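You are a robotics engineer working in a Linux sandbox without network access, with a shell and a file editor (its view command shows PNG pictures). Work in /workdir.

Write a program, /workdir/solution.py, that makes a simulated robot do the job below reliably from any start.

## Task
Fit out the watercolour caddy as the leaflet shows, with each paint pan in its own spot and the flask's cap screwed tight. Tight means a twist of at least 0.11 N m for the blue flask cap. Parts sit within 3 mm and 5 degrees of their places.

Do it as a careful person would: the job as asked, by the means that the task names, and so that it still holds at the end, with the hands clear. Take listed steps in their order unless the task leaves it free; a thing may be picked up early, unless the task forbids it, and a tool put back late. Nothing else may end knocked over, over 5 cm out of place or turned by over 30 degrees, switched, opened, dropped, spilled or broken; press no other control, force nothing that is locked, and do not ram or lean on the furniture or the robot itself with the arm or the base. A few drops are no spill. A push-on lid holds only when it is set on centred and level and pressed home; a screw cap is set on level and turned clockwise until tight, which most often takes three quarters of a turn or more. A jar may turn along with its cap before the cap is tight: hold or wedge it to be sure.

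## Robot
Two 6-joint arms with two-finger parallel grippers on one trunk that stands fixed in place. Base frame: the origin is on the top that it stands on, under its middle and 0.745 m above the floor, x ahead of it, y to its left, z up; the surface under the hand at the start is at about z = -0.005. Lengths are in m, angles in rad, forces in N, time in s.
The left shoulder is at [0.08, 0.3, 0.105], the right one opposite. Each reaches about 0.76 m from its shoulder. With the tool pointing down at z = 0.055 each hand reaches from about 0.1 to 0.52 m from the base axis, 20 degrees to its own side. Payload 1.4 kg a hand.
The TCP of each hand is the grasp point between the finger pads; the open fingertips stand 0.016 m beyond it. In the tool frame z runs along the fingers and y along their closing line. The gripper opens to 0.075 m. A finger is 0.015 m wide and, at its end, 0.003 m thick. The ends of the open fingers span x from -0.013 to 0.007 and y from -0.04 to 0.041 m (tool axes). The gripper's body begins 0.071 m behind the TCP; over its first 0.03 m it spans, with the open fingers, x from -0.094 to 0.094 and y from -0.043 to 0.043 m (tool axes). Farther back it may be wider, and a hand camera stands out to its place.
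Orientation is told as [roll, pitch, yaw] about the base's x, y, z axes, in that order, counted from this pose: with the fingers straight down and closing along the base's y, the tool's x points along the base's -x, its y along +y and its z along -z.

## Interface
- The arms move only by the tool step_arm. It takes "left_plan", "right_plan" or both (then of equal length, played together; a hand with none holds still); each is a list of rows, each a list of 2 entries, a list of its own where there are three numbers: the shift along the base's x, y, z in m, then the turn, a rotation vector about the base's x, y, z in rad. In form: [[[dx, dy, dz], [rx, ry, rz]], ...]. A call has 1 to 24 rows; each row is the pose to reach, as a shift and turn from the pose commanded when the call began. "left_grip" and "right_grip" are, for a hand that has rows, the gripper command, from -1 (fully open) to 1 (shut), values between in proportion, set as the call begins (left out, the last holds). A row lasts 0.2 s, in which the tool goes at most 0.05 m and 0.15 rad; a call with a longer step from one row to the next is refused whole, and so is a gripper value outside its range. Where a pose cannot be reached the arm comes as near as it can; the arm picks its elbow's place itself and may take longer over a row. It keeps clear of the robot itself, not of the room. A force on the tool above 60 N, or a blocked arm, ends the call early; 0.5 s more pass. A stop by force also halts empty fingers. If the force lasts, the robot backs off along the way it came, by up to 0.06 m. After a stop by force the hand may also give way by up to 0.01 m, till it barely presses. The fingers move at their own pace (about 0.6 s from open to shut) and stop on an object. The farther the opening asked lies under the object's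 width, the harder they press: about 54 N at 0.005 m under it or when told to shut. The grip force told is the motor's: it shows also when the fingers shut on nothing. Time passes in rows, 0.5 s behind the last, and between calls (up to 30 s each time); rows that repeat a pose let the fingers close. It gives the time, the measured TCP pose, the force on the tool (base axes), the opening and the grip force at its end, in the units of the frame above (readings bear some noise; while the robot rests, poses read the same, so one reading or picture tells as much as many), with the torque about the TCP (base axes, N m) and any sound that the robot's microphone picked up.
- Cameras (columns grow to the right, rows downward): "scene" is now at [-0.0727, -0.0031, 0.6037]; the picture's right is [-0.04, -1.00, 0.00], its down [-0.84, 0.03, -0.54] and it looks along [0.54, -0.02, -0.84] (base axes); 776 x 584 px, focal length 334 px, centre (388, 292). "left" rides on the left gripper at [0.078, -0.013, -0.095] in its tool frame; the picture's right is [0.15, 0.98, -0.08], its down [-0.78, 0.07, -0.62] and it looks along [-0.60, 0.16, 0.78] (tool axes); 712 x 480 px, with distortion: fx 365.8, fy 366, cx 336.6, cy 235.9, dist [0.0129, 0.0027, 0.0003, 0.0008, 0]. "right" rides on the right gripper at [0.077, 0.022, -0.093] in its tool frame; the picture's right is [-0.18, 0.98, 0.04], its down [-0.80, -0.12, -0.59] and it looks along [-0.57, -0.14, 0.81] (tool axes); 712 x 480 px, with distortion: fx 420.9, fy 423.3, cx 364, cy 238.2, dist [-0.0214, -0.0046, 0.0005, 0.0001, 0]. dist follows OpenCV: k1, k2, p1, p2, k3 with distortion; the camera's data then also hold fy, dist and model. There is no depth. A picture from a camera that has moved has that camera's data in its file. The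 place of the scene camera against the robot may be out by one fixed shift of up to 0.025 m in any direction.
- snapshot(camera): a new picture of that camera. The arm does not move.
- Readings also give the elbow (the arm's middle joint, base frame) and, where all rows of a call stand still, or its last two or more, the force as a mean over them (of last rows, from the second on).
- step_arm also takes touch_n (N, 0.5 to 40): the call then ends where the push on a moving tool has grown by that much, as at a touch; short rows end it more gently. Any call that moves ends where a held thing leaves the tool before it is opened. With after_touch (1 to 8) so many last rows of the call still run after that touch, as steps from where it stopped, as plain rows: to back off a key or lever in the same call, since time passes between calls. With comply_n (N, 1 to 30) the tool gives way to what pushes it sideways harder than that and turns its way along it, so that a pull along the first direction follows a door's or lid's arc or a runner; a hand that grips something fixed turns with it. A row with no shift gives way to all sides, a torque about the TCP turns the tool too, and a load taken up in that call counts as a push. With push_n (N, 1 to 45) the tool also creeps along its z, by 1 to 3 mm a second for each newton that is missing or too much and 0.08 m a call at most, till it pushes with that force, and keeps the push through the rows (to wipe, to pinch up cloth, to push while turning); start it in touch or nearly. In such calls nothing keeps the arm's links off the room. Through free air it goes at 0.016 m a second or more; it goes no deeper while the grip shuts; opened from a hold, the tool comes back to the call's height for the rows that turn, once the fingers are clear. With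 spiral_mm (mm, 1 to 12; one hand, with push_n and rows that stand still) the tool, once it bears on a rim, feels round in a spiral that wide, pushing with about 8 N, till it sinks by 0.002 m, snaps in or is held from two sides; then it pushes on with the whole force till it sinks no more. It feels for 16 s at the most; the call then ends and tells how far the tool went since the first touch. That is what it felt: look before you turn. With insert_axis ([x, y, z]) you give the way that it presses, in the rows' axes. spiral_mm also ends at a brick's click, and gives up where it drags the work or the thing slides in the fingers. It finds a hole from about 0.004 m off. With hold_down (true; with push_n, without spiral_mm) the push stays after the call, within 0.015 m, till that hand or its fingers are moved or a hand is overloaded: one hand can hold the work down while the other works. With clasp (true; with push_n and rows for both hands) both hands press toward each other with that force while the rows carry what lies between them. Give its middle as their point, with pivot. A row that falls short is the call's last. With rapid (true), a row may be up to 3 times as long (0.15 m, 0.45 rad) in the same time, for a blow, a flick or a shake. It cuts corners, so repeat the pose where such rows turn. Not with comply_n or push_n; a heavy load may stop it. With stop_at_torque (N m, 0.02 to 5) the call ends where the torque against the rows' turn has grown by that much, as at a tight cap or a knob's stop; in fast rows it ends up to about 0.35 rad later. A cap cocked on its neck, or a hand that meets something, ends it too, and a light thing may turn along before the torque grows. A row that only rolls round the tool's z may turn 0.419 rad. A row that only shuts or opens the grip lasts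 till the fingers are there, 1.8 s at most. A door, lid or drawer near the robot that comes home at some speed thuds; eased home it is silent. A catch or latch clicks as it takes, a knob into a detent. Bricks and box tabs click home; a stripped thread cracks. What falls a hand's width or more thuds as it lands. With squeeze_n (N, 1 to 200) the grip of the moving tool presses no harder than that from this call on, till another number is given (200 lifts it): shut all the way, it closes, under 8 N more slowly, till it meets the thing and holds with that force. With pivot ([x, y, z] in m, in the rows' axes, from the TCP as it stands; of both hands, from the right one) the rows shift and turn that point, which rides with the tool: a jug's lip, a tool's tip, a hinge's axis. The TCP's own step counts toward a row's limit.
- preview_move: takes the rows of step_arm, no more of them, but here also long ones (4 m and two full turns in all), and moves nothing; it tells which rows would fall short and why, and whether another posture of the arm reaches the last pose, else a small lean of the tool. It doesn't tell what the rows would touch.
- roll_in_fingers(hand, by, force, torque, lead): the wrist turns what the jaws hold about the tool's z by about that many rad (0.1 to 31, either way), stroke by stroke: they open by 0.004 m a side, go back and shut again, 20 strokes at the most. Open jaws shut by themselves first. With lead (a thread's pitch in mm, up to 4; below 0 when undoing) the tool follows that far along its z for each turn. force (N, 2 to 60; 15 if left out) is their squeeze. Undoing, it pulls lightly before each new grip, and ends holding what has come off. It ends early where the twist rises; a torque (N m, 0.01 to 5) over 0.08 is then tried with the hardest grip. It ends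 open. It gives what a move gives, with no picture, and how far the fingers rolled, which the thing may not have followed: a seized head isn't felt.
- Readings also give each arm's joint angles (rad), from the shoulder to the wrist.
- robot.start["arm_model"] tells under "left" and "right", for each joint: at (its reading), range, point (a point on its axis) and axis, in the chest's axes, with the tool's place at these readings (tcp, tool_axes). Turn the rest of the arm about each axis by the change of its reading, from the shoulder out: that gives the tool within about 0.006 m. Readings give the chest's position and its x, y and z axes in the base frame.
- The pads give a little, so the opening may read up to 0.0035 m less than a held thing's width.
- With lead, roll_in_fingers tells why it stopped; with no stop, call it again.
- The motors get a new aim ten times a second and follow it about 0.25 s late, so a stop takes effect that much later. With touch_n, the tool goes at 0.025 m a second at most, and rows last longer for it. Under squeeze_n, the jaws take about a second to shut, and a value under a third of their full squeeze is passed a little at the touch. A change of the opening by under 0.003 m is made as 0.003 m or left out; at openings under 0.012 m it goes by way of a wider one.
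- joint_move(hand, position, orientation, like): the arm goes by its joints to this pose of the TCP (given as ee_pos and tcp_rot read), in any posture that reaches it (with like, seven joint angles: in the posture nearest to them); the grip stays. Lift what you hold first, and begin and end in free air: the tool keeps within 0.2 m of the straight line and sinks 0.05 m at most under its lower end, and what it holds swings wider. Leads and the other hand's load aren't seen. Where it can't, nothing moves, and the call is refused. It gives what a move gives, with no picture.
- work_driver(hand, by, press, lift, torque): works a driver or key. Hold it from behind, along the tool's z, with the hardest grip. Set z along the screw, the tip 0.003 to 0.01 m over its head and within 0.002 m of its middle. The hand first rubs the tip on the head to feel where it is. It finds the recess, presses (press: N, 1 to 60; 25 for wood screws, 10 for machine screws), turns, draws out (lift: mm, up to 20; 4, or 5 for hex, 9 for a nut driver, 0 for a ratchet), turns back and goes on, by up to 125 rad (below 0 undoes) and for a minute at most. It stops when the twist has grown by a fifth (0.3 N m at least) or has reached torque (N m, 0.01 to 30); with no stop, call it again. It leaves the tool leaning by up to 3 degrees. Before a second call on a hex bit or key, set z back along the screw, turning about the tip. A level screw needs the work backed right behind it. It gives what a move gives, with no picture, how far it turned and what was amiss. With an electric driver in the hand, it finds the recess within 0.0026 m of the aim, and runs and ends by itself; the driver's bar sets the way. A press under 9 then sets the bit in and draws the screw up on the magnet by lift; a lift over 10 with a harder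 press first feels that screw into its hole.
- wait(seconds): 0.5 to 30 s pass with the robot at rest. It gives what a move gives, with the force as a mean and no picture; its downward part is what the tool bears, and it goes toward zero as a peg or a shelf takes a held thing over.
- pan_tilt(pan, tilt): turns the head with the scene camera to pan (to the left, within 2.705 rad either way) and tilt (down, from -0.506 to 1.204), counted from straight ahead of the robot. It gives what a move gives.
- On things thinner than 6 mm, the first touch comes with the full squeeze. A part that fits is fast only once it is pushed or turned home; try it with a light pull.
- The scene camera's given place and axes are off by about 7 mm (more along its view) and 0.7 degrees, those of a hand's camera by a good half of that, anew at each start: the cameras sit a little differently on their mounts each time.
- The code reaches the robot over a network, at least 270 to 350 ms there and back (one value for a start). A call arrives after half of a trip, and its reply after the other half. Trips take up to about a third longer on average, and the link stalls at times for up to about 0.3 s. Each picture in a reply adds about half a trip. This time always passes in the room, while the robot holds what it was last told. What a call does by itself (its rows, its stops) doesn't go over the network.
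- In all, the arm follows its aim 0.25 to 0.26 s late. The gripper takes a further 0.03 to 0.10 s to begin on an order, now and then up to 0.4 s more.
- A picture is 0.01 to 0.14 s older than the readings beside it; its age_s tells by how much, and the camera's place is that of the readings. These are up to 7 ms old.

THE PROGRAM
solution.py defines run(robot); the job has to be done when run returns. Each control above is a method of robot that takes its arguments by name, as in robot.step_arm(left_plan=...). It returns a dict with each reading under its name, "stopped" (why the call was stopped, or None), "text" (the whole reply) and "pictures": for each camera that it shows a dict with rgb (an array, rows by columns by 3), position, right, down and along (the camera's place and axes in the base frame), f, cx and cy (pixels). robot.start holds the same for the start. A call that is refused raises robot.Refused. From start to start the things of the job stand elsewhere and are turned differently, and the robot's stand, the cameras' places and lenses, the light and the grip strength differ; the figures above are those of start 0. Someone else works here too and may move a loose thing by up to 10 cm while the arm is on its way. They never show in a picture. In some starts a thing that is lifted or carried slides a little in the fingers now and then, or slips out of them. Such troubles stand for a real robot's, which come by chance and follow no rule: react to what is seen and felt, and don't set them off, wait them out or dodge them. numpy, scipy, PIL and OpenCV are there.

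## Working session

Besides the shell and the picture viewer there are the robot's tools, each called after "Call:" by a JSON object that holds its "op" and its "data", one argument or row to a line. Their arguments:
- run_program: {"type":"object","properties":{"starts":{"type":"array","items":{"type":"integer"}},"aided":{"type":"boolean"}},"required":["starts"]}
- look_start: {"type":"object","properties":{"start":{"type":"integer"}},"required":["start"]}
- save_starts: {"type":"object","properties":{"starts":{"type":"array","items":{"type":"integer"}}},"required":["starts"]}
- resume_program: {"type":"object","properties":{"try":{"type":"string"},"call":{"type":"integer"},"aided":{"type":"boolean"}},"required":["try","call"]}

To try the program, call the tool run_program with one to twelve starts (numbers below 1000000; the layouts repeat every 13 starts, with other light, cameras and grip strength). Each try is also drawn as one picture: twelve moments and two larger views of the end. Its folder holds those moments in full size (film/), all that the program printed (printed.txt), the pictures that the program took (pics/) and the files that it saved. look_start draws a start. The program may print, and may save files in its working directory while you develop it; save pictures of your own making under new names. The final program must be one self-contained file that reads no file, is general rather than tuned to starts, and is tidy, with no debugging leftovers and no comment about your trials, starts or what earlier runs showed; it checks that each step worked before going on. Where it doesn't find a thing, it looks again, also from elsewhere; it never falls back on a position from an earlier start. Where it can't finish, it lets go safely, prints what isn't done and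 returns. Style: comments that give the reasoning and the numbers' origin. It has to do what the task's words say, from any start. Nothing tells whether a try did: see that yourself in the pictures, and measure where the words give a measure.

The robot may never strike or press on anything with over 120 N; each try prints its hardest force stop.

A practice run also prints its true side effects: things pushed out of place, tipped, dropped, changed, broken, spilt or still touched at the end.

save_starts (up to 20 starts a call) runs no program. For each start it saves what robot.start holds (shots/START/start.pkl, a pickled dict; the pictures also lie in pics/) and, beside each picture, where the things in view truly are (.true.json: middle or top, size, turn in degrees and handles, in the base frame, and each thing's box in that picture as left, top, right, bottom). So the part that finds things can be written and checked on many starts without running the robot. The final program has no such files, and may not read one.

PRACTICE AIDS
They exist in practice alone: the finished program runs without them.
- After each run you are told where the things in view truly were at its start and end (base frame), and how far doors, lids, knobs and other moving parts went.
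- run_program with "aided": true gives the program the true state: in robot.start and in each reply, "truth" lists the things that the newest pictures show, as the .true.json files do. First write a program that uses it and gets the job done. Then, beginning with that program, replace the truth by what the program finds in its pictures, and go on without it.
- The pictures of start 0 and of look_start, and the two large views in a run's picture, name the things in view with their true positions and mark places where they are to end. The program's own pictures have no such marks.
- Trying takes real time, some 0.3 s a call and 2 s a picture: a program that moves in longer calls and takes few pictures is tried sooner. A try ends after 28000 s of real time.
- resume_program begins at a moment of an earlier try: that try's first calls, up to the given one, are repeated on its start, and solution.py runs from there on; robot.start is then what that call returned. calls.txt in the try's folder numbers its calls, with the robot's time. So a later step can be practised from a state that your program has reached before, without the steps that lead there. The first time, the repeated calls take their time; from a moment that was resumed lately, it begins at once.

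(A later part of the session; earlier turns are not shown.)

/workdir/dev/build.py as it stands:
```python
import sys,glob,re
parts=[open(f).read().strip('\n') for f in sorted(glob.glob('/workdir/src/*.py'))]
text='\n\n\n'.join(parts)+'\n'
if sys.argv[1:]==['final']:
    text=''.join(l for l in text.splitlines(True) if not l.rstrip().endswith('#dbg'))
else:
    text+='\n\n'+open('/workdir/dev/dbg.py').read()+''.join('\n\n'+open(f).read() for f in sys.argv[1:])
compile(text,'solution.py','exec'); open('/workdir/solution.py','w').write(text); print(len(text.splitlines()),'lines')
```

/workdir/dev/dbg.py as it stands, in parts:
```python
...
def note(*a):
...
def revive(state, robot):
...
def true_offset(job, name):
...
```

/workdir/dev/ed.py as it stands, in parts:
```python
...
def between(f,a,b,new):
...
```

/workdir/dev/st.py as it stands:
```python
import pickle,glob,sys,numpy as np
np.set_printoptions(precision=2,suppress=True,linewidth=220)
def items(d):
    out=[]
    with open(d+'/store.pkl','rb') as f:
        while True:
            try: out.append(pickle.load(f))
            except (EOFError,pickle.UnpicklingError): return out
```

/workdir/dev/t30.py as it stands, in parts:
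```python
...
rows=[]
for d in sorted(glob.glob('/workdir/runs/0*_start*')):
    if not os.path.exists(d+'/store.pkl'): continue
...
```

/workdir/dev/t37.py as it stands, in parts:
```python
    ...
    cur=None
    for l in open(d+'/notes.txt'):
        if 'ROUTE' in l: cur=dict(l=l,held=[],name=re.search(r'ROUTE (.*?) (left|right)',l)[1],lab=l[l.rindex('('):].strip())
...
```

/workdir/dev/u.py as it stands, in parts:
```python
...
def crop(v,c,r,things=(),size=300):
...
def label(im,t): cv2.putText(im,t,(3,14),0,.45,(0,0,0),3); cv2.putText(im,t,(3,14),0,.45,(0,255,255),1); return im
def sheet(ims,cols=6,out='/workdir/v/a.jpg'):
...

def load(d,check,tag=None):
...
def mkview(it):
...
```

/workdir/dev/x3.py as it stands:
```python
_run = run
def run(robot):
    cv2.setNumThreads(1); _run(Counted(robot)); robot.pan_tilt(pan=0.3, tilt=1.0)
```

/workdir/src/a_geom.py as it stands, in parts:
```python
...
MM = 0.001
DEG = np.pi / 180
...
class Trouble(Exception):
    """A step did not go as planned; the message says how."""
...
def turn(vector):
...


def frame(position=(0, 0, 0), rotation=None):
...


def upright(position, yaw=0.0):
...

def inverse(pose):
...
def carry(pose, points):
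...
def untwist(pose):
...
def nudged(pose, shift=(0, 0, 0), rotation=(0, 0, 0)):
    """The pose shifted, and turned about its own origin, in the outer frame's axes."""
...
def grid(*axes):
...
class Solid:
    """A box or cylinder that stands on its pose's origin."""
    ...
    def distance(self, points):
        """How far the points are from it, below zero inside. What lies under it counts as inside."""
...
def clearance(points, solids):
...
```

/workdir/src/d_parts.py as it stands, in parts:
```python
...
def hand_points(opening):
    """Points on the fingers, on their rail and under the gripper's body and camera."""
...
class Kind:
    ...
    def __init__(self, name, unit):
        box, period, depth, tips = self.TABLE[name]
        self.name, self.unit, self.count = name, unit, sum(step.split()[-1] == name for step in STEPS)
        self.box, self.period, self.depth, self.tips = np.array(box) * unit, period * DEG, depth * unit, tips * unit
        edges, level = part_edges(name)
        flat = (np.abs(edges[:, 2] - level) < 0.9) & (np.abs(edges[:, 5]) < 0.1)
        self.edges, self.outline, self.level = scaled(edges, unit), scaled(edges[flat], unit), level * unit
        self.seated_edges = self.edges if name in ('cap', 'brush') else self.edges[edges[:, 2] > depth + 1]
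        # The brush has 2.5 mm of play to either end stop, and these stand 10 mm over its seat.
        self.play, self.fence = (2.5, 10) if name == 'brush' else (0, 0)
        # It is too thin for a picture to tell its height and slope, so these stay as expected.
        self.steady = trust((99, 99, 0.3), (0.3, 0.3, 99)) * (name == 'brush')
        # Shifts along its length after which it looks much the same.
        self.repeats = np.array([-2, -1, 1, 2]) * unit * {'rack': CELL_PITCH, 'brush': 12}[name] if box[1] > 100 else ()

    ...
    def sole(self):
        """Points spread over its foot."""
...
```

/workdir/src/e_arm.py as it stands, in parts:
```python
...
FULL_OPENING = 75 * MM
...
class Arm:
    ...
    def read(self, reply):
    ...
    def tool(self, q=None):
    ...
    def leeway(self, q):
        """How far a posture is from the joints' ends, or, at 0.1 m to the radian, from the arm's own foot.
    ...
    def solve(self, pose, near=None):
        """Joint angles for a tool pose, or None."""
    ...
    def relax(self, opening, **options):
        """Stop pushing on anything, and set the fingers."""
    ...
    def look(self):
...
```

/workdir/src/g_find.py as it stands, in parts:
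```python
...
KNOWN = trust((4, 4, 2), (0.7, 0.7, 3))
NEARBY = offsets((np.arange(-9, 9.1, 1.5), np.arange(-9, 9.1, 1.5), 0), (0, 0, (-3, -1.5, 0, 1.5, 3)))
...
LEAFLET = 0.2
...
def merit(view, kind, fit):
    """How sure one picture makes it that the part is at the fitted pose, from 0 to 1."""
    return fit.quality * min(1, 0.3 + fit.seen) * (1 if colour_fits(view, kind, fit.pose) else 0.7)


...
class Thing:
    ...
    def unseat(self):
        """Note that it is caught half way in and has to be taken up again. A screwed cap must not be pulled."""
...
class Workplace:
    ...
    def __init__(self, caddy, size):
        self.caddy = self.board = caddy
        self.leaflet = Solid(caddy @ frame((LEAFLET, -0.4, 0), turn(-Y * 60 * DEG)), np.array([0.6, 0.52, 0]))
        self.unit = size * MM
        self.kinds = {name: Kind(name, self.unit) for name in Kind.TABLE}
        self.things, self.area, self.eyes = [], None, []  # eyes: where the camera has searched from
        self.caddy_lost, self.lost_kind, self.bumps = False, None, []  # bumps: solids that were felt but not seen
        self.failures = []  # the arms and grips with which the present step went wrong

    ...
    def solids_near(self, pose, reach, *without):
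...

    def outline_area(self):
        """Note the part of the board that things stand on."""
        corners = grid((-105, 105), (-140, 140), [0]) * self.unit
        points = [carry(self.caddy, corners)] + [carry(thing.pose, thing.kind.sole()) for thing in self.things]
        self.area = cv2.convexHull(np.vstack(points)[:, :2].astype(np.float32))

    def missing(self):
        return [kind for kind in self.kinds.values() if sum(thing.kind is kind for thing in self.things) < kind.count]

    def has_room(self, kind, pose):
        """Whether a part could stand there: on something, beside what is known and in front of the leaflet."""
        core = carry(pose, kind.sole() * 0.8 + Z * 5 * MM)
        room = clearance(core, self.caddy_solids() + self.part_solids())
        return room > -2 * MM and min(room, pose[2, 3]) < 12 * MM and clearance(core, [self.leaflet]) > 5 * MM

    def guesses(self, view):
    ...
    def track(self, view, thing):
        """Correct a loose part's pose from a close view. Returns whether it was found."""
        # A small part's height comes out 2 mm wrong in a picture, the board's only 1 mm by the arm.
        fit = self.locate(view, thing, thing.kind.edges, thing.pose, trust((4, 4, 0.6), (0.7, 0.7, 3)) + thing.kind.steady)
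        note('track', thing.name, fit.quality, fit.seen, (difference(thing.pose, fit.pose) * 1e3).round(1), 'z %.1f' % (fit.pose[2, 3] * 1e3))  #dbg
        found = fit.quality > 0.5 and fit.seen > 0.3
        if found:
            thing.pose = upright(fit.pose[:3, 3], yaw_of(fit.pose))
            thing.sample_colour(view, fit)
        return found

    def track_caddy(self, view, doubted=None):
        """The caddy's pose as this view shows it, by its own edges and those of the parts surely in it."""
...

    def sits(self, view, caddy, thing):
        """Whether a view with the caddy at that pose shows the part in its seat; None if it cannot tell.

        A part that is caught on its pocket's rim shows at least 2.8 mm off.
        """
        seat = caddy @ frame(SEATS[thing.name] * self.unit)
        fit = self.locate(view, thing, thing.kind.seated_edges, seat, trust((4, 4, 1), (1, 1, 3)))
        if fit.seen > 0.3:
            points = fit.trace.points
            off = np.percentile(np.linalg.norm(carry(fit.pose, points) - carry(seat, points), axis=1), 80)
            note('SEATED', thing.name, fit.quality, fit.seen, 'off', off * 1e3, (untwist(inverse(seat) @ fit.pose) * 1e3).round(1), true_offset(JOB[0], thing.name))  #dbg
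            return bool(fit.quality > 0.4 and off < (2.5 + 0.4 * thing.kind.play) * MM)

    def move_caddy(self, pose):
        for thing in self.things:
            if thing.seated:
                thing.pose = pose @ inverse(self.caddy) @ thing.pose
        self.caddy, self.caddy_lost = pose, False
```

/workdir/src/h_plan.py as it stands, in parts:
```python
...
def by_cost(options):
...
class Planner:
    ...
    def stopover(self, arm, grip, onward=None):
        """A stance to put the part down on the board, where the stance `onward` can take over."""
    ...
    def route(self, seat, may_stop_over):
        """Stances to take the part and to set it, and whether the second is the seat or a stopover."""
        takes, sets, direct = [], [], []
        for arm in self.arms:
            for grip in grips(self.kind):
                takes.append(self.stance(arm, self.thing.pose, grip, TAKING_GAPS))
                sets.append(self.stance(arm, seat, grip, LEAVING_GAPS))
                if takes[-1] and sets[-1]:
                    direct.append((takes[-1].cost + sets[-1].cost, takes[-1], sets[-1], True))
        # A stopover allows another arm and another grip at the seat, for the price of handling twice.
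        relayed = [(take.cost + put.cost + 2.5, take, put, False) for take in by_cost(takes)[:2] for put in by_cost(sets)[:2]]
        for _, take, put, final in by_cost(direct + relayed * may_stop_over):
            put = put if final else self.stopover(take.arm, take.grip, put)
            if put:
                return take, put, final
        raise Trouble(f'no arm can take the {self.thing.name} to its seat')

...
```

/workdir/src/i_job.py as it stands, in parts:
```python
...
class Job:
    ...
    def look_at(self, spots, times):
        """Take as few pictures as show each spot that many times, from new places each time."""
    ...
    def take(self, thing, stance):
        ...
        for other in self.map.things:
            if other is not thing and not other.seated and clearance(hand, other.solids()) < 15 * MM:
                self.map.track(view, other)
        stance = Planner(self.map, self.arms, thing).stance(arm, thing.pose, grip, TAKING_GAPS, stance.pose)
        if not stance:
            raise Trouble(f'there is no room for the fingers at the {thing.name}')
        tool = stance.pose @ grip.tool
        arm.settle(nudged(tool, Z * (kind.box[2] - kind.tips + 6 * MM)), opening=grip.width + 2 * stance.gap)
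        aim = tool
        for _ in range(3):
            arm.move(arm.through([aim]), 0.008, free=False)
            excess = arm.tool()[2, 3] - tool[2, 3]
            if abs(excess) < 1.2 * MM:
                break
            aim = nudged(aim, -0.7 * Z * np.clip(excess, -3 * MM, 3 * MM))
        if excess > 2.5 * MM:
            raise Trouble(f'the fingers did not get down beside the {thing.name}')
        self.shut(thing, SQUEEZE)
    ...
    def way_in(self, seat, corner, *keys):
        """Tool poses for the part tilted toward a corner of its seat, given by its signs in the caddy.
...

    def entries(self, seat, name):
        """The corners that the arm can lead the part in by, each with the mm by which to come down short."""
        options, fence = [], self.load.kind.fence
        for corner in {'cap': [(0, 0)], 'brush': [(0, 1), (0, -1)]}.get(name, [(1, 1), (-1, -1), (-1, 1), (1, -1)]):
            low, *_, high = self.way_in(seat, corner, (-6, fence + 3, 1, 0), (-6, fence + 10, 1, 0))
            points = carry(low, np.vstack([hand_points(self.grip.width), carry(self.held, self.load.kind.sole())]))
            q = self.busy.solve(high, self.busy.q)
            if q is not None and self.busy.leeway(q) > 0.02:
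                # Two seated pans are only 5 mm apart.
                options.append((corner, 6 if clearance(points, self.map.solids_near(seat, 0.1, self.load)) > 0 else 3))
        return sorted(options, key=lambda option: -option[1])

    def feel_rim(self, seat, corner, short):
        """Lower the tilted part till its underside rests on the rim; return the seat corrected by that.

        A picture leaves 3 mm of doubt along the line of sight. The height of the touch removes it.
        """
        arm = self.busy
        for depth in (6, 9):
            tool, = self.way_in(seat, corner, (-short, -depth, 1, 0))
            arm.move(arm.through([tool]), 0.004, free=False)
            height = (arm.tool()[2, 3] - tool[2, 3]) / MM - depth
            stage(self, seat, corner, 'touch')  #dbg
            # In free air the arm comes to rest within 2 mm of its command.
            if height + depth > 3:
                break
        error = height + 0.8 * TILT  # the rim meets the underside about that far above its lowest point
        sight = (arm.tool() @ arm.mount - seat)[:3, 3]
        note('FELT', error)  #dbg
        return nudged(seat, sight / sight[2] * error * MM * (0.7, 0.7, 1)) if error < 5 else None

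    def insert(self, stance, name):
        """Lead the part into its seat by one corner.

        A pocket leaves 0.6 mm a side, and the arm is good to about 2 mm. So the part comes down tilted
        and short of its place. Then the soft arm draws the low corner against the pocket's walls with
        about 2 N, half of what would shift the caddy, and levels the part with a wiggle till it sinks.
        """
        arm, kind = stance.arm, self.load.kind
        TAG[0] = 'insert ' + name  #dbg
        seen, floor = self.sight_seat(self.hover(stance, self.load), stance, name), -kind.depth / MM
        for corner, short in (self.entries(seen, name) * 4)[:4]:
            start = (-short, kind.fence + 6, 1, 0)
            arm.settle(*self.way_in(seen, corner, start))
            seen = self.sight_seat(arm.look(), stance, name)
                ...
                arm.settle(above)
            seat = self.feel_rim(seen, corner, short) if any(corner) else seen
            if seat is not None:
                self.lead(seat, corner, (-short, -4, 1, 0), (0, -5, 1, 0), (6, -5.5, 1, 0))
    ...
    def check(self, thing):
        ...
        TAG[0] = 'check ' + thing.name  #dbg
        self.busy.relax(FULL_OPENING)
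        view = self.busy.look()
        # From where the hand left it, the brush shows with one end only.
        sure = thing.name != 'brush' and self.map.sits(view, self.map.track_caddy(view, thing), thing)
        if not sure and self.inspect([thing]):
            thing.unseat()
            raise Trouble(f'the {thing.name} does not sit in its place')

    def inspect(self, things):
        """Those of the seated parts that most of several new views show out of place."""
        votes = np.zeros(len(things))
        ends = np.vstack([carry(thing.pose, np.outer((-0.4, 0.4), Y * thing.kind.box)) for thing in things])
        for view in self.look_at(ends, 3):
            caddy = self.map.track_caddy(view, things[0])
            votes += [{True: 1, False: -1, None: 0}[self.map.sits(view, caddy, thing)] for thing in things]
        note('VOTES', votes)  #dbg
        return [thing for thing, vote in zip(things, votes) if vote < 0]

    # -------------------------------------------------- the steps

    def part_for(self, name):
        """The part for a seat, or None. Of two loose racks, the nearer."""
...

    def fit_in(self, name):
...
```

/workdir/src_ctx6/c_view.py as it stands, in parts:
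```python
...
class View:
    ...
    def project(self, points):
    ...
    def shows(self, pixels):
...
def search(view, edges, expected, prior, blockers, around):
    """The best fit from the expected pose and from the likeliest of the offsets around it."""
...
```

```bash
cd /workdir/dev && cat > t39.py <<'E'
from u import *
import collections
R=collections.defaultdict(list); Q=collections.defaultdict(list); crops=[]; keep=[]
for d in sorted(glob.glob('/workdir/runs/02[4-9]_start*')):
    try: its=items(d)
    except Exception: continue
    st=[it for it in its if it[1]=='check' and it[2]=='survey']
    if not st: continue
    job=revive(st[0][3],None); fl=[t for t in job.map.things if t.name=='flask']
    if not fl: print(d,'none'); continue
    fl=fl[0]; k=fl.kind; E=k.edges/np.r_[[k.unit]*3,[1]*13]
    grp=np.array(['foot' if e[2]<.1 else 'necktop' if e[2]>63 else 'neck' if e[2]>55 else ('far' if e[15] else 'near') if e[2]>50 else 'cornerhi' if e[2]>31 else 'cornerlo' for e in E])
    for it in its:
        if it[1]=='view' and (it[3]=='take flask' or it[3]=='survey' and (it[0]<=st[0][0] or d.endswith('029_start80') and it[0]>547 and it[0]<765)):
            pose=fl.pose
            if d.endswith('029_start80') and it[0]>547: pose=upright(carry(job.map.board,np.array([-76,-198,0])*MM),75*DEG)
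            v=mkview(it)
            if v.shows(v.project(carry(pose,k.edges[:,:3]))).mean()<0.9: continue
            f=search(v,k.edges,pose,KNOWN,(),NEARBY)
            if f.count<20: continue
            ok=f.clear*(np.abs(f.miss)<1); g=grp[f.trace.index]
            tag=it[3]+('*' if pose is not fl.pose else '')
            for n in set(g): R[tag,n].append((ok[g==n].mean(),f.clear[g==n].mean(),(g==n).sum()))
            Q[tag].append(f.quality); keep.append((d,it,pose,k.unit))
            if it[3]=='take flask': crops.append(label(crop(v,carry(f.pose,30*MM*Z),.04,[(k.edges,f.pose)]),d[-2:]+' %.2f'%f.quality))
for k in sorted(R): print(k,np.mean(R[k],0))
for k in Q: print(k,len(Q[k]),np.percentile(Q[k],[0,5,25,50,75,100]))
sheet(crops[:24],6); pickle.dump(keep,open('/tmp/flaskviews.pkl','wb'))
E
python3 t39.py 2>&1 | head -50
```

```text
('survey', np.str_('cornerhi')) [0.83 0.89 7.75]
('survey', np.str_('cornerlo')) [0.75 0.81 7.91]
('survey', np.str_('far')) [ 0.75  0.9  24.69]
('survey', np.str_('foot')) [0.6  0.81 9.5 ]
('survey', np.str_('near')) [ 0.6   0.89 22.81]
('survey', np.str_('neck')) [0.84 0.93 3.99]
('survey', np.str_('necktop')) [ 0.76  0.88 19.72]
('survey*', np.str_('cornerhi')) [0.55 0.68 7.89]
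('survey*', np.str_('cornerlo')) [0.62 0.68 8.  ]
('survey*', np.str_('far')) [ 0.75  0.89 24.44]
('survey*', np.str_('foot')) [0.67 0.84 9.72]
('survey*', np.str_('near')) [ 0.62  0.82 23.17]
('survey*', np.str_('neck')) [0.58 0.86 4.  ]
('survey*', np.str_('necktop')) [ 0.64  0.82 19.78]
('take flask', np.str_('cornerhi')) [0.78 0.87 8.  ]
('take flask', np.str_('cornerlo')) [0.67 0.77 8.  ]
('take flask', np.str_('far')) [ 0.77  0.89 29.54]
('take flask', np.str_('foot')) [0.67 0.85 7.69]
('take flask', np.str_('near')) [ 0.3   0.42 18.46]
('take flask', np.str_('neck')) [0.86 0.97 4.  ]
('take flask', np.str_('necktop')) [ 0.83  0.88 20.  ]
('take flask*', np.str_('cornerhi')) [0.63 0.89 8.  ]
('take flask*', np.str_('cornerlo')) [0.54 0.61 8.  ]
('take flask*', np.str_('far')) [ 0.79  0.82 30.  ]
('take flask*', np.str_('foot')) [0.47 0.47 7.5 ]
('take flask*', np.str_('near')) [ 0.46  0.74 18.  ]
('take flask*', np.str_('neck')) [0.61 0.86 4.  ]
('take flask*', np.str_('necktop')) [ 0.59  0.86 20.  ]
survey 103 [0.39 0.56 0.65 0.73 0.76 0.9 ]
take flask 13 [0.53 0.56 0.64 0.66 0.7  0.81]
survey* 18 [0.53 0.54 0.62 0.67 0.74 0.79]
take flask* 2 [0.54 0.55 0.58 0.62 0.67 0.71]
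```

View /workdir/v/a.jpg

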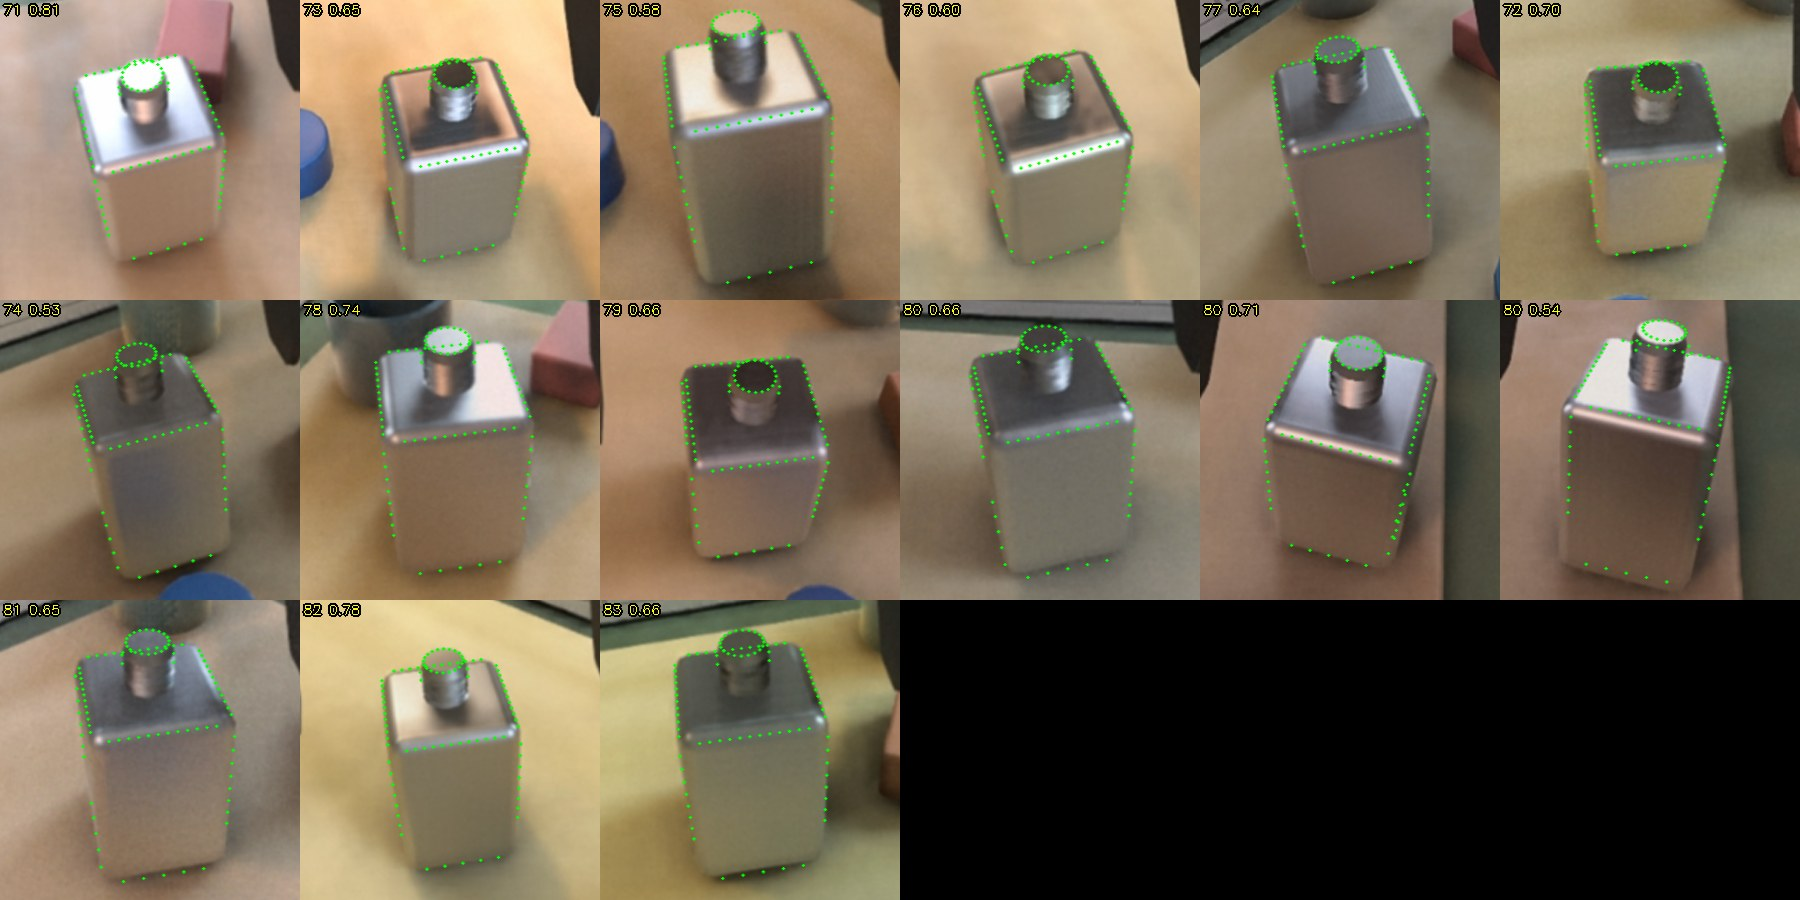

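```bash
cd /workdir/dev && cat > t40.py <<'E'
from u import *
import re
for d in sorted(glob.glob('/workdir/runs/0*_start*')):
    if not os.path.exists(d+'/notes.txt'): continue
    L=open(d+'/notes.txt').read().split('\n')
    ev=[(i,l) for i,l in enumerate(L) if 'TROUBLE' in l and 'left the tool' in l]
    if not ev: continue
    its=items(d)
    for i,l in ev:
        c=int(l[1:l.index(']')]); st=[it for it in its if it[1]=='check' and it[0]==c]
        if not st: continue
        job=revive(st[0][3],None); p=(job.busy.tool()@job.held)[:3,3]
        nxt=[x for x in L[i:i+60] if 'TAKEN' in x][:1]
        print(d[-12:],c,re.search(r'row \d+',l)[0],job.load and job.load.name,(carry(inverse(job.map.board),p)*1e3).round(),'from',(carry(inverse(job.map.board),job.load.pose[:3,3])*1e3).round() if job.load else '', nxt and nxt[0].split('TAKEN')[1])
E
python3 t40.py 2>&1 | head -30
```

```text
/015_start52 503 row 1 cap [ 68. -99.  48.] from [ 68. -98.  66.] []
/022_start66 225 row 6 red pan [ 65. 258.  80.] from [ 65. 278.  -1.]  [ 71.3 271.8  -1.6] 54
/022_start66 699 row 6 dish [ -36. -169.   92.] from [ -39. -190.    2.]  [ -36.  -188.4   -0.6] 88
/023_start69 533 row 6 beige pan [ -32. -143.   76.] from [ -69. -183.    2.]  [ -66.  -179.5    1.4] 107
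/026_start73 231 row 5 orange pan [ -59. -180.   77.] from [ -63. -186.   -0.]  [ -58.6 -186.4   -0.5] 91
/026_start75 144 row 21 rack [ -13. -202.   27.] from [ 142. -352.   -3.]  [  -6.5 -201.4    3.6] 90
/029_start74 307 row 5 purple pan [ -64. -172.   80.] from [ -66. -174.   -0.]  [ -57.  -180.3    0. ] 43
/029_start78 482 row 13 green pan [ -81. -185.   31.] from [  32. -302.   -1.]  [ -81.5 -186.1   -0. ] 135
/029_start79 981 row 6 green pan [ -24. -139.   83.] from [ -56. -178.    1.]  [ -53.  -172.9    0.4] 146
/029_start83 126 row 5 rack [122.  15.  84.] from [150.  -2.  -0.]  [151.5  -1.7  -0.6] 7
/029_start83 772 row 5 cup [ 142. -508.   92.] from [ 146. -518.   -1.]  [ 160.9 -527.8   -0. ] -14
```

```bash
cd /workdir && cp -r src src_ctx7 && python3 - <<'E'
import sys; sys.path.insert(0,'/workdir/dev'); from ed import *
print(open('/workdir/dev/ed.py').read())
E
cat src/a_geom.py src/f_calib.py
```

```text
def sub(f,a,b,n=1):
    f='/workdir/src/'+f; s=open(f).read(); assert a in s,(f,a); open(f,'w').write(s.replace(a,b) if n==0 else s.replace(a,b,n))
def between(f,a,b,new):
    f='/workdir/src/'+f; s=open(f).read(); i=s.index(a); j=s.index(b,i) if b else len(s); open(f,'w').write(s[:i]+new+s[j:])

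"""Fit out the watercolour caddy as its leaflet shows.

Everything is located by fitting edge models to pictures. First each arm looks at the caddy from
ten sides, which tells its joints' errors and the size of things. Then the hand cameras search the
board. Each part is taken after a close look, measured in the fingers together with its seat, led
in by touch and checked by eye; what only the other arm can set goes by way of a free place on the
board. After any mishap the hand is emptied, the part is searched for and the step is tried again.
"""
from collections import namedtuple
from contextlib import suppress
from copy import copy
from functools import lru_cache
from itertools import count

import cv2
import numpy as np
from scipy.optimize import least_squares, linear_sum_assignment

MM = 0.001
DEG = np.pi / 180
X, Y, Z = np.eye(3)


class Trouble(Exception):
    """A step did not go as planned; the message says how."""


# ---------------------------------------------------------------- poses (4 x 4 matrices)

def turn(vector):
    return cv2.Rodrigues(np.asarray(vector, float))[0]


def frame(position=(0, 0, 0), rotation=None):
    pose = np.eye(4)
    pose[:3, 3] = position
    if rotation is not None:
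        pose[:3, :3] = rotation
    return pose


def upright(position, yaw=0.0):
    return frame(position, turn(Z * yaw))


def inverse(pose):
    return frame(-pose[:3, :3].T @ pose[:3, 3], pose[:3, :3].T)


def carry(pose, points):
    return np.asarray(points) @ pose[:3, :3].T + pose[:3, 3]


def twist(six):
    return frame(six[:3], turn(six[3:]))


def untwist(pose):
    return np.concatenate([pose[:3, 3], cv2.Rodrigues(pose[:3, :3])[0].ravel()])


def difference(a, b):
    """Shift and turn, in the outer frame's axes, that take pose a to pose b."""
    return untwist(frame(b[:3, 3] - a[:3, 3], b[:3, :3] @ a[:3, :3].T))


def nudged(pose, shift=(0, 0, 0), rotation=(0, 0, 0)):
    """The pose shifted, and turned about its own origin, in the outer frame's axes."""
    return frame(pose[:3, 3] + shift, turn(rotation) @ pose[:3, :3])


def blend(a, b, part):
    step = difference(a, b) * part
    return nudged(a, step[:3], step[3:])


def yaw_of(pose):
    return np.arctan2(pose[1, 0] - pose[0, 1], pose[0, 0] + pose[1, 1])


def tilt_of(pose):
    return np.arccos(np.clip(pose[2, 2], -1, 1))


def wrapped(angle, period=2 * np.pi):
    return (angle + period / 2) % period - period / 2


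def from_axes(position, axes):
    """Pose from rounded axes, made orthogonal again."""
    u, _, vt = np.linalg.svd(np.array(axes, float).T)
    return frame(position, u @ vt)


def trust(shift_mm, turn_deg):
    """Information matrix of a pose known to these standard deviations (one, or one per axis)."""
    return np.diag(np.r_[np.ones(3) * shift_mm * MM, np.ones(3) * turn_deg * DEG] ** -2.0)


def grid(*axes):
    return np.stack(np.meshgrid(*axes, indexing='ij'), -1).reshape(-1, len(axes))


class Solid:
    """A box or cylinder that stands on its pose's origin."""

    def __init__(self, pose, size, round_=False):
        self.pose, self.size, self.radius = pose, size, size[0] / 2 * round_

    def top(self):
        return self.pose[2, 3] + self.size[2]

    def distance(self, points):
        """How far the points are from it, below zero inside. What lies under it counts as inside."""
        local = (points - self.pose[:3, 3]) @ self.pose[:3, :3]
        beyond = np.abs(local[:, :2]) - self.size[:2] / 2 + self.radius
        beside = np.linalg.norm(beyond.clip(0), axis=1) + beyond.max(1).clip(None, 0) - self.radius
        return np.maximum(beside, local[:, 2] - self.size[2])

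    def hides(self, eye, points):
        origin = (eye - self.pose[:3, 3]) @ self.pose[:3, :3]
        rays = (points - eye) @ self.pose[:3, :3] + 1e-12
        a, b = (self.size * (-0.5, -0.5, 0) - origin) / rays, (self.size * (0.5, 0.5, 1) - origin) / rays
        enter, leave = np.minimum(a, b).max(1), np.maximum(a, b).min(1)
        return (enter < leave) & (enter < 0.995) & (leave > 0)


def clearance(points, solids):
    return min((solid.distance(points).min() for solid in solids), default=np.inf)
# ---------------------------------------------------------------- calibration

def spot_caddy(view):
    """Pose and size of the caddy in a picture of the scene camera, or None."""
    plan = Plan(view, (0.33, 0.0), np.array([0.33, 0.6]), DECK * MM, 3 * MM)
    places = [plan.match(scaled(CADDY_EDGES, size * MM), np.arange(-42, 43, 3) * DEG, 1, 0)[0] + (size,)
              for size in np.arange(0.9, 1.13, 0.05)]
    _, x, y, yaw, size = max(places)
    fit = Fit(view, scaled(CADDY_EDGES, size * MM), upright((x, y, 0), yaw), trust((10, 10, 5), (0.7, 0.7, 3)),
              reaches=(3, 2, 2))
    note('caddy in scene', np.round(max(places), 3), fit.quality, fit.seen)  #dbg
    return (upright(fit.pose[:3, 3] * (1, 1, 0), yaw_of(fit.pose)), size) if fit.quality > 0.3 else None


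# Roll, lean, sideways lean, height and greatest reach of the calibration views. They differ enough
# for each joint's error to show by itself; the fingers stay above the tallest part.
STANCES = [(0.2, 0.5, 0.0, 0.15, 0.27), (0.7, 0.1, 0.2, 0.11, 0.42), (1.6, -0.2, 0.0, 0.12, 0.45),
           (1.5, 0.25, -0.25, 0.11, 0.32), (0.4, 0.3, -0.2, 0.11, 0.45), (0.0, 0.1, 0.2, 0.13, 0.36),
           (-0.5, 0.3, 0.2, 0.11, 0.27), (-0.9, 0.0, -0.2, 0.11, 0.42), (-1.6, -0.2, 0.0, 0.12, 0.45),
           (-1.5, 0.25, 0.25, 0.13, 0.34)]


def calibration_postures(arm, caddy):
    """For each stance, the joint angles from which most of the caddy shows."""
    marks = carry(caddy, CADDY_EDGES[::5, :3] * MM)
    postures = []
    for roll, lean, side, height, reach in STANCES:
        choices = []
        for radius, bearing in grid(np.arange(reach, 0.17, -0.03), arm.bearing(caddy[:3, 3]) + np.arange(-0.6, 0.61, 0.1)):
            position = arm.base() + turn(Z * bearing) @ (radius, 0, height)
            q = arm.solve(pointing(position, bearing + roll, lean, side))
            if q is not None and -0.16 < carry(inverse(caddy), position)[0] < 0.09:
                choices.append((arm.would_see(q, marks).mean() + radius, q))
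        if choices:
            postures.append(max(choices, key=lambda choice: choice[0])[1])
    return postures


def find_mount(arm, views):
    """Where the camera sits on the hand. In the mean of the views only the fingers stay sharp."""
    mean = copy(views[0])
    mean.image, mean.pose = sum(view.image for view in views) / len(views), arm.mount
    edges = finger_edges(arm.opening)
    # The mount is told to about 4 mm and 0.3 degrees.
    shifts = grid(np.arange(-12, 12.1), np.arange(-12, 12.1), np.arange(-12, 12.1, 3)) @ arm.mount[:3, :3].T
    start = likeliest(mean, edges, np.array([frame(shift * MM) for shift in shifts]), 2.0)[0]
    fit = Fit(mean, edges, np.eye(4), trust(5, 0.25), start=start, reaches=(6, 5, 4, 3, 2, 2))
    note('mount', arm.side, (untwist(fit.pose) * 1e3).round(1), fit.quality)  #dbg
    if fit.quality < 0.6:
        raise Trouble(f'the {arm.side} camera does not show the fingers')
    return inverse(fit.pose) @ arm.mount


def find_caddy(view, edges, expected, blockers=()):
    """Fit the caddy in a hand's view that may be aimed wrongly by up to 10 degrees."""
    swings = grid(np.arange(-10, 10.1, 0.8), np.arange(-10, 10.1, 0.8), np.arange(-6, 6.1, 2)) * DEG
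    in_camera = inverse(view.pose) @ expected
    poses = np.array([view.pose @ frame(rotation=turn(swing)) @ in_camera for swing in swings])
    fits = [Fit(view, edges, expected, trust(30, 6), blockers, start, (10, 8, 5, 3, 2, 2))
            for start in likeliest(view, edges, poses, 3.0, 4)]
    return max(fits, key=lambda fit: fit.quality * fit.count)


def fit_errors(sightings, caddy):
    """Set the arms' errors from sightings (arm, angles, fit, camera pose) of the caddy.

    Returns by what factor the caddy is larger than fitted (and so was farther away), and how many
    standard deviations each sighting is off.
    """
    arms = list(dict.fromkeys(sighting[0] for sighting in sightings))
    rows = []
    for arm, q, fit, camera in sightings:
        seen = inverse(camera) @ fit.pose
        # Beside the fit's own error, the arm's model leaves 0.6 mm and 0.2 degrees at the tool.
        in_tool = arm.mount @ seen
        spread = np.array([untwist(inverse(in_tool) @ twist(step) @ in_tool)
                           for step in np.diag([0.6 * MM] * 3 + [0.2 * DEG] * 3)])
        covariance = spread.T @ spread + 2 * np.linalg.inv(fit.information + trust(30, 6))
        rows.append((arm, q, seen, np.linalg.inv(np.linalg.cholesky(covariance))))

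    def misses(unknowns):
        for arm, own in zip(arms, unknowns[1:].reshape(len(arms), -1)):
            arm.errors = TYPICAL_ERRORS + own * ERROR_SPREAD
        growth = 1 + 0.05 * unknowns[0]
        return np.array([weight @ untwist(inverse(frame(seen[:3, 3] * growth, seen[:3, :3]))
                                          @ inverse(arm.tool(q) @ arm.mount) @ caddy)
                         for arm, q, seen, weight in rows])

    unknowns, trusted = np.zeros(1 + len(arms) * len(ERROR_SPREAD)), np.ones((len(rows), 1))
    for _ in range(3):
        unknowns = least_squares(lambda u: np.r_[(misses(u) * trusted).ravel(), u], unknowns, max_nfev=3).x
        wrong = np.sqrt((misses(unknowns) ** 2).mean(1, keepdims=True))
        trusted = 1 / (1 + (wrong / 3) ** 2)
    note('calib', wrong.ravel().round(1), [(arm.errors * 1e3).round(0) for arm in arms])  #dbg
    return 1 + 0.05 * unknowns[0], wrong.ravel()


def sight_caddy(arm, caddy, size):
    """Look at the caddy from all stances and return the good sightings.

    A first round finds it by a wide search wherever that is unmistakable; with the errors that
    follow from those, the second round knows where to expect it in every picture.
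    """
    arm.errors, views = TYPICAL_ERRORS, []
    for q in calibration_postures(arm, caddy):
        with suppress(Trouble):  # a picture from where the arm got to serves as well
            arm.move([q])
        views.append((arm.q, arm.snapshot()))
    arm.mount = find_mount(arm, [view for _, view in views])
    edges, growth = scaled(CADDY_EDGES, size * MM), 1.0
    for first_round in (True, False):
        sightings = []
        for q, view in views:
            view.pose = arm.tool(q) @ arm.mount
            hide_hand(view, arm.tool(q), arm.opening)
            expected = frame(view.pose[:3, 3] + (caddy[:3, 3] - view.pose[:3, 3]) / growth, caddy[:3, :3])
            fit = (find_caddy(view, edges, expected) if first_round
                   else Fit(view, edges, expected, trust(30, 6), reaches=(10, 8, 5, 3, 2, 2)))
            note('sight', arm.side, fit.quality, fit.seen, (difference(expected, fit.pose) * 1e3).round(0))  #dbg
            if fit.quality > 0.65 and fit.seen > 0.15:
                sightings.append((arm, q, fit, view.pose))
        if len(sightings) < (1 if first_round else 5):
            raise Trouble(f'the {arm.side} camera did not see the caddy well enough')
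        growth = fit_errors(sightings, caddy)[0]
    return sightings
```

```bash
cd /workdir && python3 - <<'E'
import sys; sys.path.insert(0,'/workdir/dev'); from ed import *
# flask scoring
sub('d_parts.py',"""        # Shifts along its length after""","""        # The flask's rounded, glinting edges match a seventh less well than other parts' and wander more.
        self.allowance, self.wander = (1.15, 1.5) if name == 'flask' else (1, 0.4 * self.play)
        # Shifts along its length after""")
sub('g_find.py',"return fit.quality * min(1, 0.3 + fit.seen)","return fit.quality * kind.allowance * min(1, 0.3 + fit.seen)")
sub('g_find.py',"found = fit.quality > 0.5 and","found = fit.quality * thing.kind.allowance > 0.5 and")
# leaflet
sub('g_find.py',"""        self.leaflet = Solid(caddy @ frame((LEAFLET, -0.4, 0), turn(-Y * 60 * DEG)), np.array([0.6, 0.52, 0]))
""","")
sub('g_find.py',"""        self.things, self.area, self.eyes = [], None, []  # eyes: where the camera has searched from
""","""        self.things, self.area, self.leaflet = [], None, None
        self.eyes = []  # where the camera has searched from
""")
between('g_find.py',"    def outline_area","    def missing",'''    def outline_area(self):
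        """Note the part of the board that things stand on, and the leaflet behind it on the right."""
        corners = carry(self.caddy, grid((-105, 105), (-140, 140), [0]) * self.unit)
        points = np.vstack([corners] + [carry(thing.pose, thing.kind.sole()) for thing in self.things])
        self.area = cv2.convexHull(points[:, :2].astype(np.float32))
        foot = max(LEAFLET, carry(inverse(self.board), points)[:, 0].max() + 10 * MM)
        self.leaflet = Solid(self.board @ frame((foot, -0.4, 0), turn(-Y * 60 * DEG)), np.array([0.6, 0.52, 0]))

''')
sub('g_find.py',"""        return room > -2 * MM and min(room, pose[2, 3]) < 12 * MM and clearance(core, [self.leaflet]) > 5 * MM
""","""        return room > -2 * MM and min(room, pose[2, 3]) < 12 * MM and (inverse(self.board) @ pose)[0, 3] < LEAFLET + 0.01
""")
# judging
between('g_find.py',"    def sits(","        seat = caddy @",'''    def sits(self, view, caddy, thing):
        """1 if a view with the caddy at that pose shows the part in its seat, -1 if not, 0 if it cannot tell.

        A part that is caught on its pocket's rim shows at least 2.8 mm off.
        """
''')
between('g_find.py',"        if fit.seen > 0.3:\n            points","    def move_caddy",'''        if fit.seen < 0.3:
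            return 0
        points = fit.trace.points
        off = np.percentile(np.linalg.norm(carry(fit.pose, points) - carry(seat, points), axis=1), 80)
        note('SEATED', thing.name, fit.quality, fit.seen, 'off', off * 1e3, (untwist(inverse(seat) @ fit.pose) * 1e3).round(1), true_offset(JOB[0], thing.name))  #dbg
        return 1 if fit.quality > 0.4 and off < (2.5 + thing.kind.wander) * MM else -1

    def judge(self, view, things):
        """A view's vote on each of these seated parts. It has none if it shows too little of the caddy."""
        try:
            caddy = self.track_caddy(view, things[0])
        except Trouble:
            return np.zeros(len(things))
        return np.array([self.sits(view, caddy, thing) for thing in things])

''')
between('i_job.py',"        self.busy.relax(FULL_OPENING)\n        view = self.busy.look()","    # -------------------------------------------------- the steps",'''        # From where the hand left it, the brush shows with one end only.
        if self.busy and thing.name != 'brush':
            self.busy.relax(FULL_OPENING)
            if self.map.judge(self.busy.look(), [thing])[0] > 0:
                return
        if self.inspect([thing]):
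            thing.unseat()
            raise Trouble(f'the {thing.name} does not sit in its place')

    def inspect(self, things):
        """Those of the seated parts that most of several new views show out of place."""
        ends = np.vstack([carry(thing.pose, np.outer((-0.4, 0.4), Y * thing.kind.box)) for thing in things])
        votes = sum((self.map.judge(view, things) for view in self.look_at(ends, 3)), np.zeros(len(things)))
        note('VOTES', votes)  #dbg
        if self.map.caddy_lost and not votes.any():
            raise Trouble('the caddy is not where it was')
        return [thing for thing, vote in zip(things, votes) if vote < 0]

''')
# descent
sub('i_job.py',"""        aim = tool
        for _ in range(3):""","""        aim = tool
        for _ in range(5):""")
# entries
between('i_job.py',"    def entries(","    def feel_rim",'''    def entries(self, seat, name):
        """The corners that the arm can lead the part in by, each with the mm by which to come down short."""
        arm, options, fence = self.busy, [], self.load.kind.fence
        for corner in {'cap': [(0, 0)], 'brush': [(0, 1), (0, -1)]}.get(name, [(1, 1), (-1, -1), (-1, 1), (1, -1)]):
            way = self.way_in(seat, corner, (-6, fence + 3, 1, 0), (-6, fence + 10, 1, 0), (8, 0, 1, 0))[::3]
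            path = [arm.solve(tool, arm.q) for tool in way]
            if all(q is not None and arm.leeway(q) > 0.02 for q in path):
                points = carry(way[0], np.vstack([hand_points(self.grip.width), carry(self.held, self.load.kind.sole())]))
                # Two seated pans are only 5 mm apart.
                short = 6 if clearance(points, self.map.solids_near(seat, 0.1, self.load)) > 0 else 3
                # An elbow that stays well bent matters most.
                options.append(((-min(0.7, *(q[2] for q in path)), -short), corner, short))
        return [option[1:] for option in by_cost(options)]

''')
sub('i_job.py',"""        for corner, short in (self.entries(seen, name) * 4)[:4]:
""","""        for attempt, (corner, short) in zip(range(9 if name == 'cap' else 4), cycle(self.entries(seen, name))):
""")
sub('i_job.py',"""            seat = self.feel_rim(seen, corner, short) if any(corner) else seen
""","""            # The cap has to come down level. It has 1.3 mm of play, so later tries go round at that distance.
            beside = turn(Z * 2.4 * attempt) @ X * 1.3 * MM * (attempt > 1)
            seat = nudged(seen, beside) if name == 'cap' else self.feel_rim(seen, corner, short)
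""")
sub('a_geom.py',"from itertools import count","from itertools import count, cycle")
# the seat's stance counts double
sub('h_plan.py',"""                    direct.append((takes[-1].cost + sets[-1].cost, takes[-1], sets[-1], True))""","""                    direct.append((takes[-1].cost + 2 * sets[-1].cost, takes[-1], sets[-1], True))""")
sub('h_plan.py',"""        relayed = [(take.cost + put.cost + 2.5, take, put, False) for take in by_cost(takes)[:2] for put in by_cost(sets)[:2]]""","""        relayed = [(take.cost + 2 * put.cost + 2.5, take, put, False)
                   for take in by_cost(takes)[:2] for put in by_cost(sets)[:2]]""")
sub('h_plan.py','''        """Stances to take the part and to set it, and whether the second is the seat or a stopover."""''','''        """Stances to take the part and to set it, and whether the second is the seat or a stopover.

        The stance at the seat counts double, for the fine work is done there.
        """''')
E
cat dev/t36.py | head -30; grep -n "tilt_of" src/*.py
```

```text
from u import *
import u,time; u.note=lambda *a:None
seen=set()
for d in sorted(glob.glob('/workdir/runs/02[256]_start*'))[::-1]:
    n=int(d.split('start')[1])
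    if n%13 in seen or not os.path.exists(d+'/store.pkl'): continue
    st=[it for it in items(d) if it[1]=='check' and it[2]=='survey']
    if not st: continue
    try: job=revive(st[0][3],None)
    except Exception as e: print(d,e); continue
    m=job.map
    if m.missing(): continue
    seen.add(n%13); out=[]; t0=time.time()
    if not hasattr(m,'leaflet'): m.leaflet=Workplace(m.caddy,1).leaflet
    m.outline_area(); m.name_pans()
    for name in STEPS:
        t=job.part_for(name)
        for k in range(3):
            try: take,put,final=Planner(m,job.arms,t).route(m.seat(name),k<2)
            except Trouble as e: out.append('!!!'+name); final=True; take=None
            if take and (not final or take.cost>2 or put.cost>2.5): out.append('%s%s %s %.1f/%.1f g%.1f'%('' if final else '>',name.split()[0],take.arm.side[0],take.cost,put.cost,take.gap*1e3))
            if final: t.pose,t.name,t.seated=m.seat(name),name,True; break
            t.pose=put.pose
        if name=='cap': s=Planner(m,job.arms,t).stroke(); out.append('stroke %d %s'%(len(s),s[0].grip.label))
    print(d[-11:],round(time.time()-t0),'; '.join(out),flush=True)
src/a_geom.py:81:def tilt_of(pose):
```

```bash
cd /workdir && python3 - <<'E'
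import sys; sys.path.insert(0,'/workdir/dev'); from ed import *
between('a_geom.py',"def tilt_of","def wrapped","")
E
cd dev && sed -i 's/02\[256\]_start/02[5689]_start/' t36.py && timeout 560 python3 t36.py 2>&1 | sed -E 's/>(yellow|orange|red|pink|purple|blue|teal|green|beige|brown|grey|black|near|dish|eraser) r [01]\.[0-9]\/0\.[0-9] g[0-9.]+;? ?/>/g' | cut -c1-260 | head -30
```

```text
029_start83 5 >>>>>stroke 30 (0, 0); >
029_start82 6 >>>>>>>flask r 0.5/0.6 g6.0; >cap r 0.4/0.6 g6.0; stroke 30 (0, 0); >>
029_start81 6 >near r 3.2/1.2 g3.0; >>>red l 1.3/1.2 g6.0; >>flask r 0.5/0.6 g6.0; >cap r 0.4/0.6 g6.0; stroke 30 (0, 0); >>brush l 1.0/2.7 g6.0
029_start80 6 >>>>>stroke 30 (0, 0.25); >>dish r 1.0/1.2 g6.0
029_start78 6 >>>>>>stroke 27 (0, 0.25); >
029_start74 6 >>>>>>>flask r 0.5/0.6 g6.0; >cap r 0.4/0.6 g6.0; stroke 30 (0, 0.25); >>
028_start72 5 >>>>>>stroke 30 (0, 0); >
026_start77 5 >>>green l 2.1/0.8 g6.0; >>grey l 2.3/0.8 g6.0; stroke 30 (0, 0); >
026_start76 5 >>>>>>stroke 30 (0, 0.25); >dish r 1.1/1.2 g6.0
026_start75 7 >>>>>>flask r 0.5/0.6 g6.0; >cap r 0.4/0.6 g6.0; stroke 30 (0, 0.25); >>
026_start73 5 >>>>>>stroke 30 (0, 0); >dish r 1.2/1.2 g6.0
025_start71 6 >>flask r 0.5/0.6 g6.0; >cap r 0.4/0.6 g6.0; stroke 30 (0, 0); >>>cup r 0.7/0.6 g6.0; brush l 1.0/2.7 g6.0
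```

```bash
cd /workdir && python3 dev/build.py dev/x3.py && cat dev/sumr.py | head -30
```

```text
1852 lines
import sys,glob,re
for d in sorted(glob.glob(f'/workdir/runs/{sys.argv[1]}_*'),key=lambda d:int(d.split('start')[1])):
    L=open(d+'/notes.txt').read().split('\n')
    pr=[l for l in L if 'PRESSED' in l]; names=[re.search(r'PRESSED (.*?) \(',l)[1] for l in pr]
    print('==',d.split('/')[-1],'routes',sum('ROUTE' in l for l in L),'presses',len(pr),'repeated',sorted({n for n in names if names.count(n)>1}),'turns',sum('TURN' in l for l in L),[l for l in L if 'CHECKPOINT' in l][-1:])
    for l in L:
        if re.search('TROUBLE|STOP|TEXT',l): print('   ',l[:170])
    print('   ',[l for l in L if 'VOTES' in l][-1:])
```

Call:
{"op": "run_program", "data": {
  "starts": [84],
  "aided": true
}}

```text
start 84: the program ran to its end; ended at 3251 s after 1447 calls; force stops 0; side effects: none; picture: runs/030_start84/film.png
truly, at the start (base frame, m): walnut watercolour caddy middle [0.259, 0.251, 0.018], turned -77.0 degrees; black pan rack middle [0.405, 0.296, 0.01], turned 106.0 degrees; black pan rack middle [0.464, -0.057, 0.01], turned 97.0 degrees; yellow paint pan middle [0.407, -0.039, 0.01], turned 66.0 degrees; orange paint pan middle [0.154, 0.487, 0.01], turned -72.0 degrees; red paint pan middle [0.253, 0.436, 0.01], turned 131.0 degrees; pink paint pan middle [0.369, -0.081, 0.01], turned 78.0 degrees; purple paint pan middle [0.301, -0.024, 0.01], turned 50.0 degrees; blue paint pan middle [0.284, 0.485, 0.01], turned 174.0 degrees; teal paint pan middle [0.389, 0.004, 0.01], turned -78.0 degrees; green paint pan middle [0.188, 0.44, 0.01], turned -153.0 degrees; beige paint pan middle [0.359, -0.034, 0.01], turned -5.0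 degrees; brown paint pan middle [0.312, -0.072, 0.01], turned -75.0 degrees; grey paint pan middle [0.221, 0.474, 0.01], turned 16.0 degrees; black paint pan middle [0.306, 0.435, 0.01], turned -172.0 degrees; square water flask middle [0.431, -0.158, 0.032], turned 16.0 degrees
truly, at the end (base frame, m): walnut watercolour caddy middle [0.248, 0.271, 0.018], turned -76.0 degrees; black pan rack middle [0.303, 0.328, 0.023], turned -76.0 degrees; black pan rack middle [0.251, 0.315, 0.023], turned -76.0 degrees; yellow paint pan middle [0.288, 0.387, 0.032], turned -76.0 degrees; orange paint pan middle [0.294, 0.364, 0.032], turned 104.0 degrees; red paint pan middle [0.3, 0.34, 0.032], turned -76.0 degrees; pink paint pan middle [0.306, 0.317, 0.032], turned 104.0 degrees; purple paint pan middle [0.312, 0.293, 0.032], turned -76.0 degrees; blue paint pan middle [0.317, 0.27, 0.032], turned 104.0 degrees; teal paint pan middle [0.236, 0.374, 0.032], turned -76.0 degrees; green paint pan middle [0.242, 0.351, 0.032], turned 104.0 degrees; beige paint pan middle [0.248, 0.327, 0.032], turned -76.0 degrees; brown paint pan middle [0.254, 0.304, 0.032], turned -76.0 degrees; grey paint pan middle [0.26, 0.28, 0.032], turned -76.0 degrees; black paint pan middle [0.266, 0.257, 0.032], turned 104.0 degrees; square water flask middle [0.33, 0.2, 0.039], turned -76.0 degrees
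While fitting the yellow pan: the yellow pan did not go in.
The cap is tight at 0.21 N m.
While fitting the cup: something lies where the cup was to be put down.
While fitting the cup: something lies where the cup was to be put down.
While fitting the cup: something lies where the cup was to be put down.
While fitting the cup: something lies where the cup was to be put down.
While fitting the brush: the brush did not go in.
While fitting the brush: the fingers did not get down beside the brush.
While fitting the brush: the brush does not sit in its place.
While fitting the brush: the fingers did not get down beside the brush.
While fitting the brush: the brush is not to be seen.
Giving up: fitting the brush did not succeed.
Traceback (most recent call last):
  File "solution.py", line 1754, in run
    job.assemble()
    ~~~~~~~~~~~~^^
  File "solution.py", line 1736, in assemble
    self.persist(f'fitting the {name}', lambda: self.fit_in(name))
    ~~~~~~~~~~~~^^^^^^^^^^^^^^^^^^^^^^^^^^^^^^^^^^^^^^^^^^^^^^^^^^
  File "solution.py", line 1711, in persist
    raise Trouble(f'{what} did not succeed')
<run_path>.Trouble: fitting the brush did not succeed
Not done: brush
```

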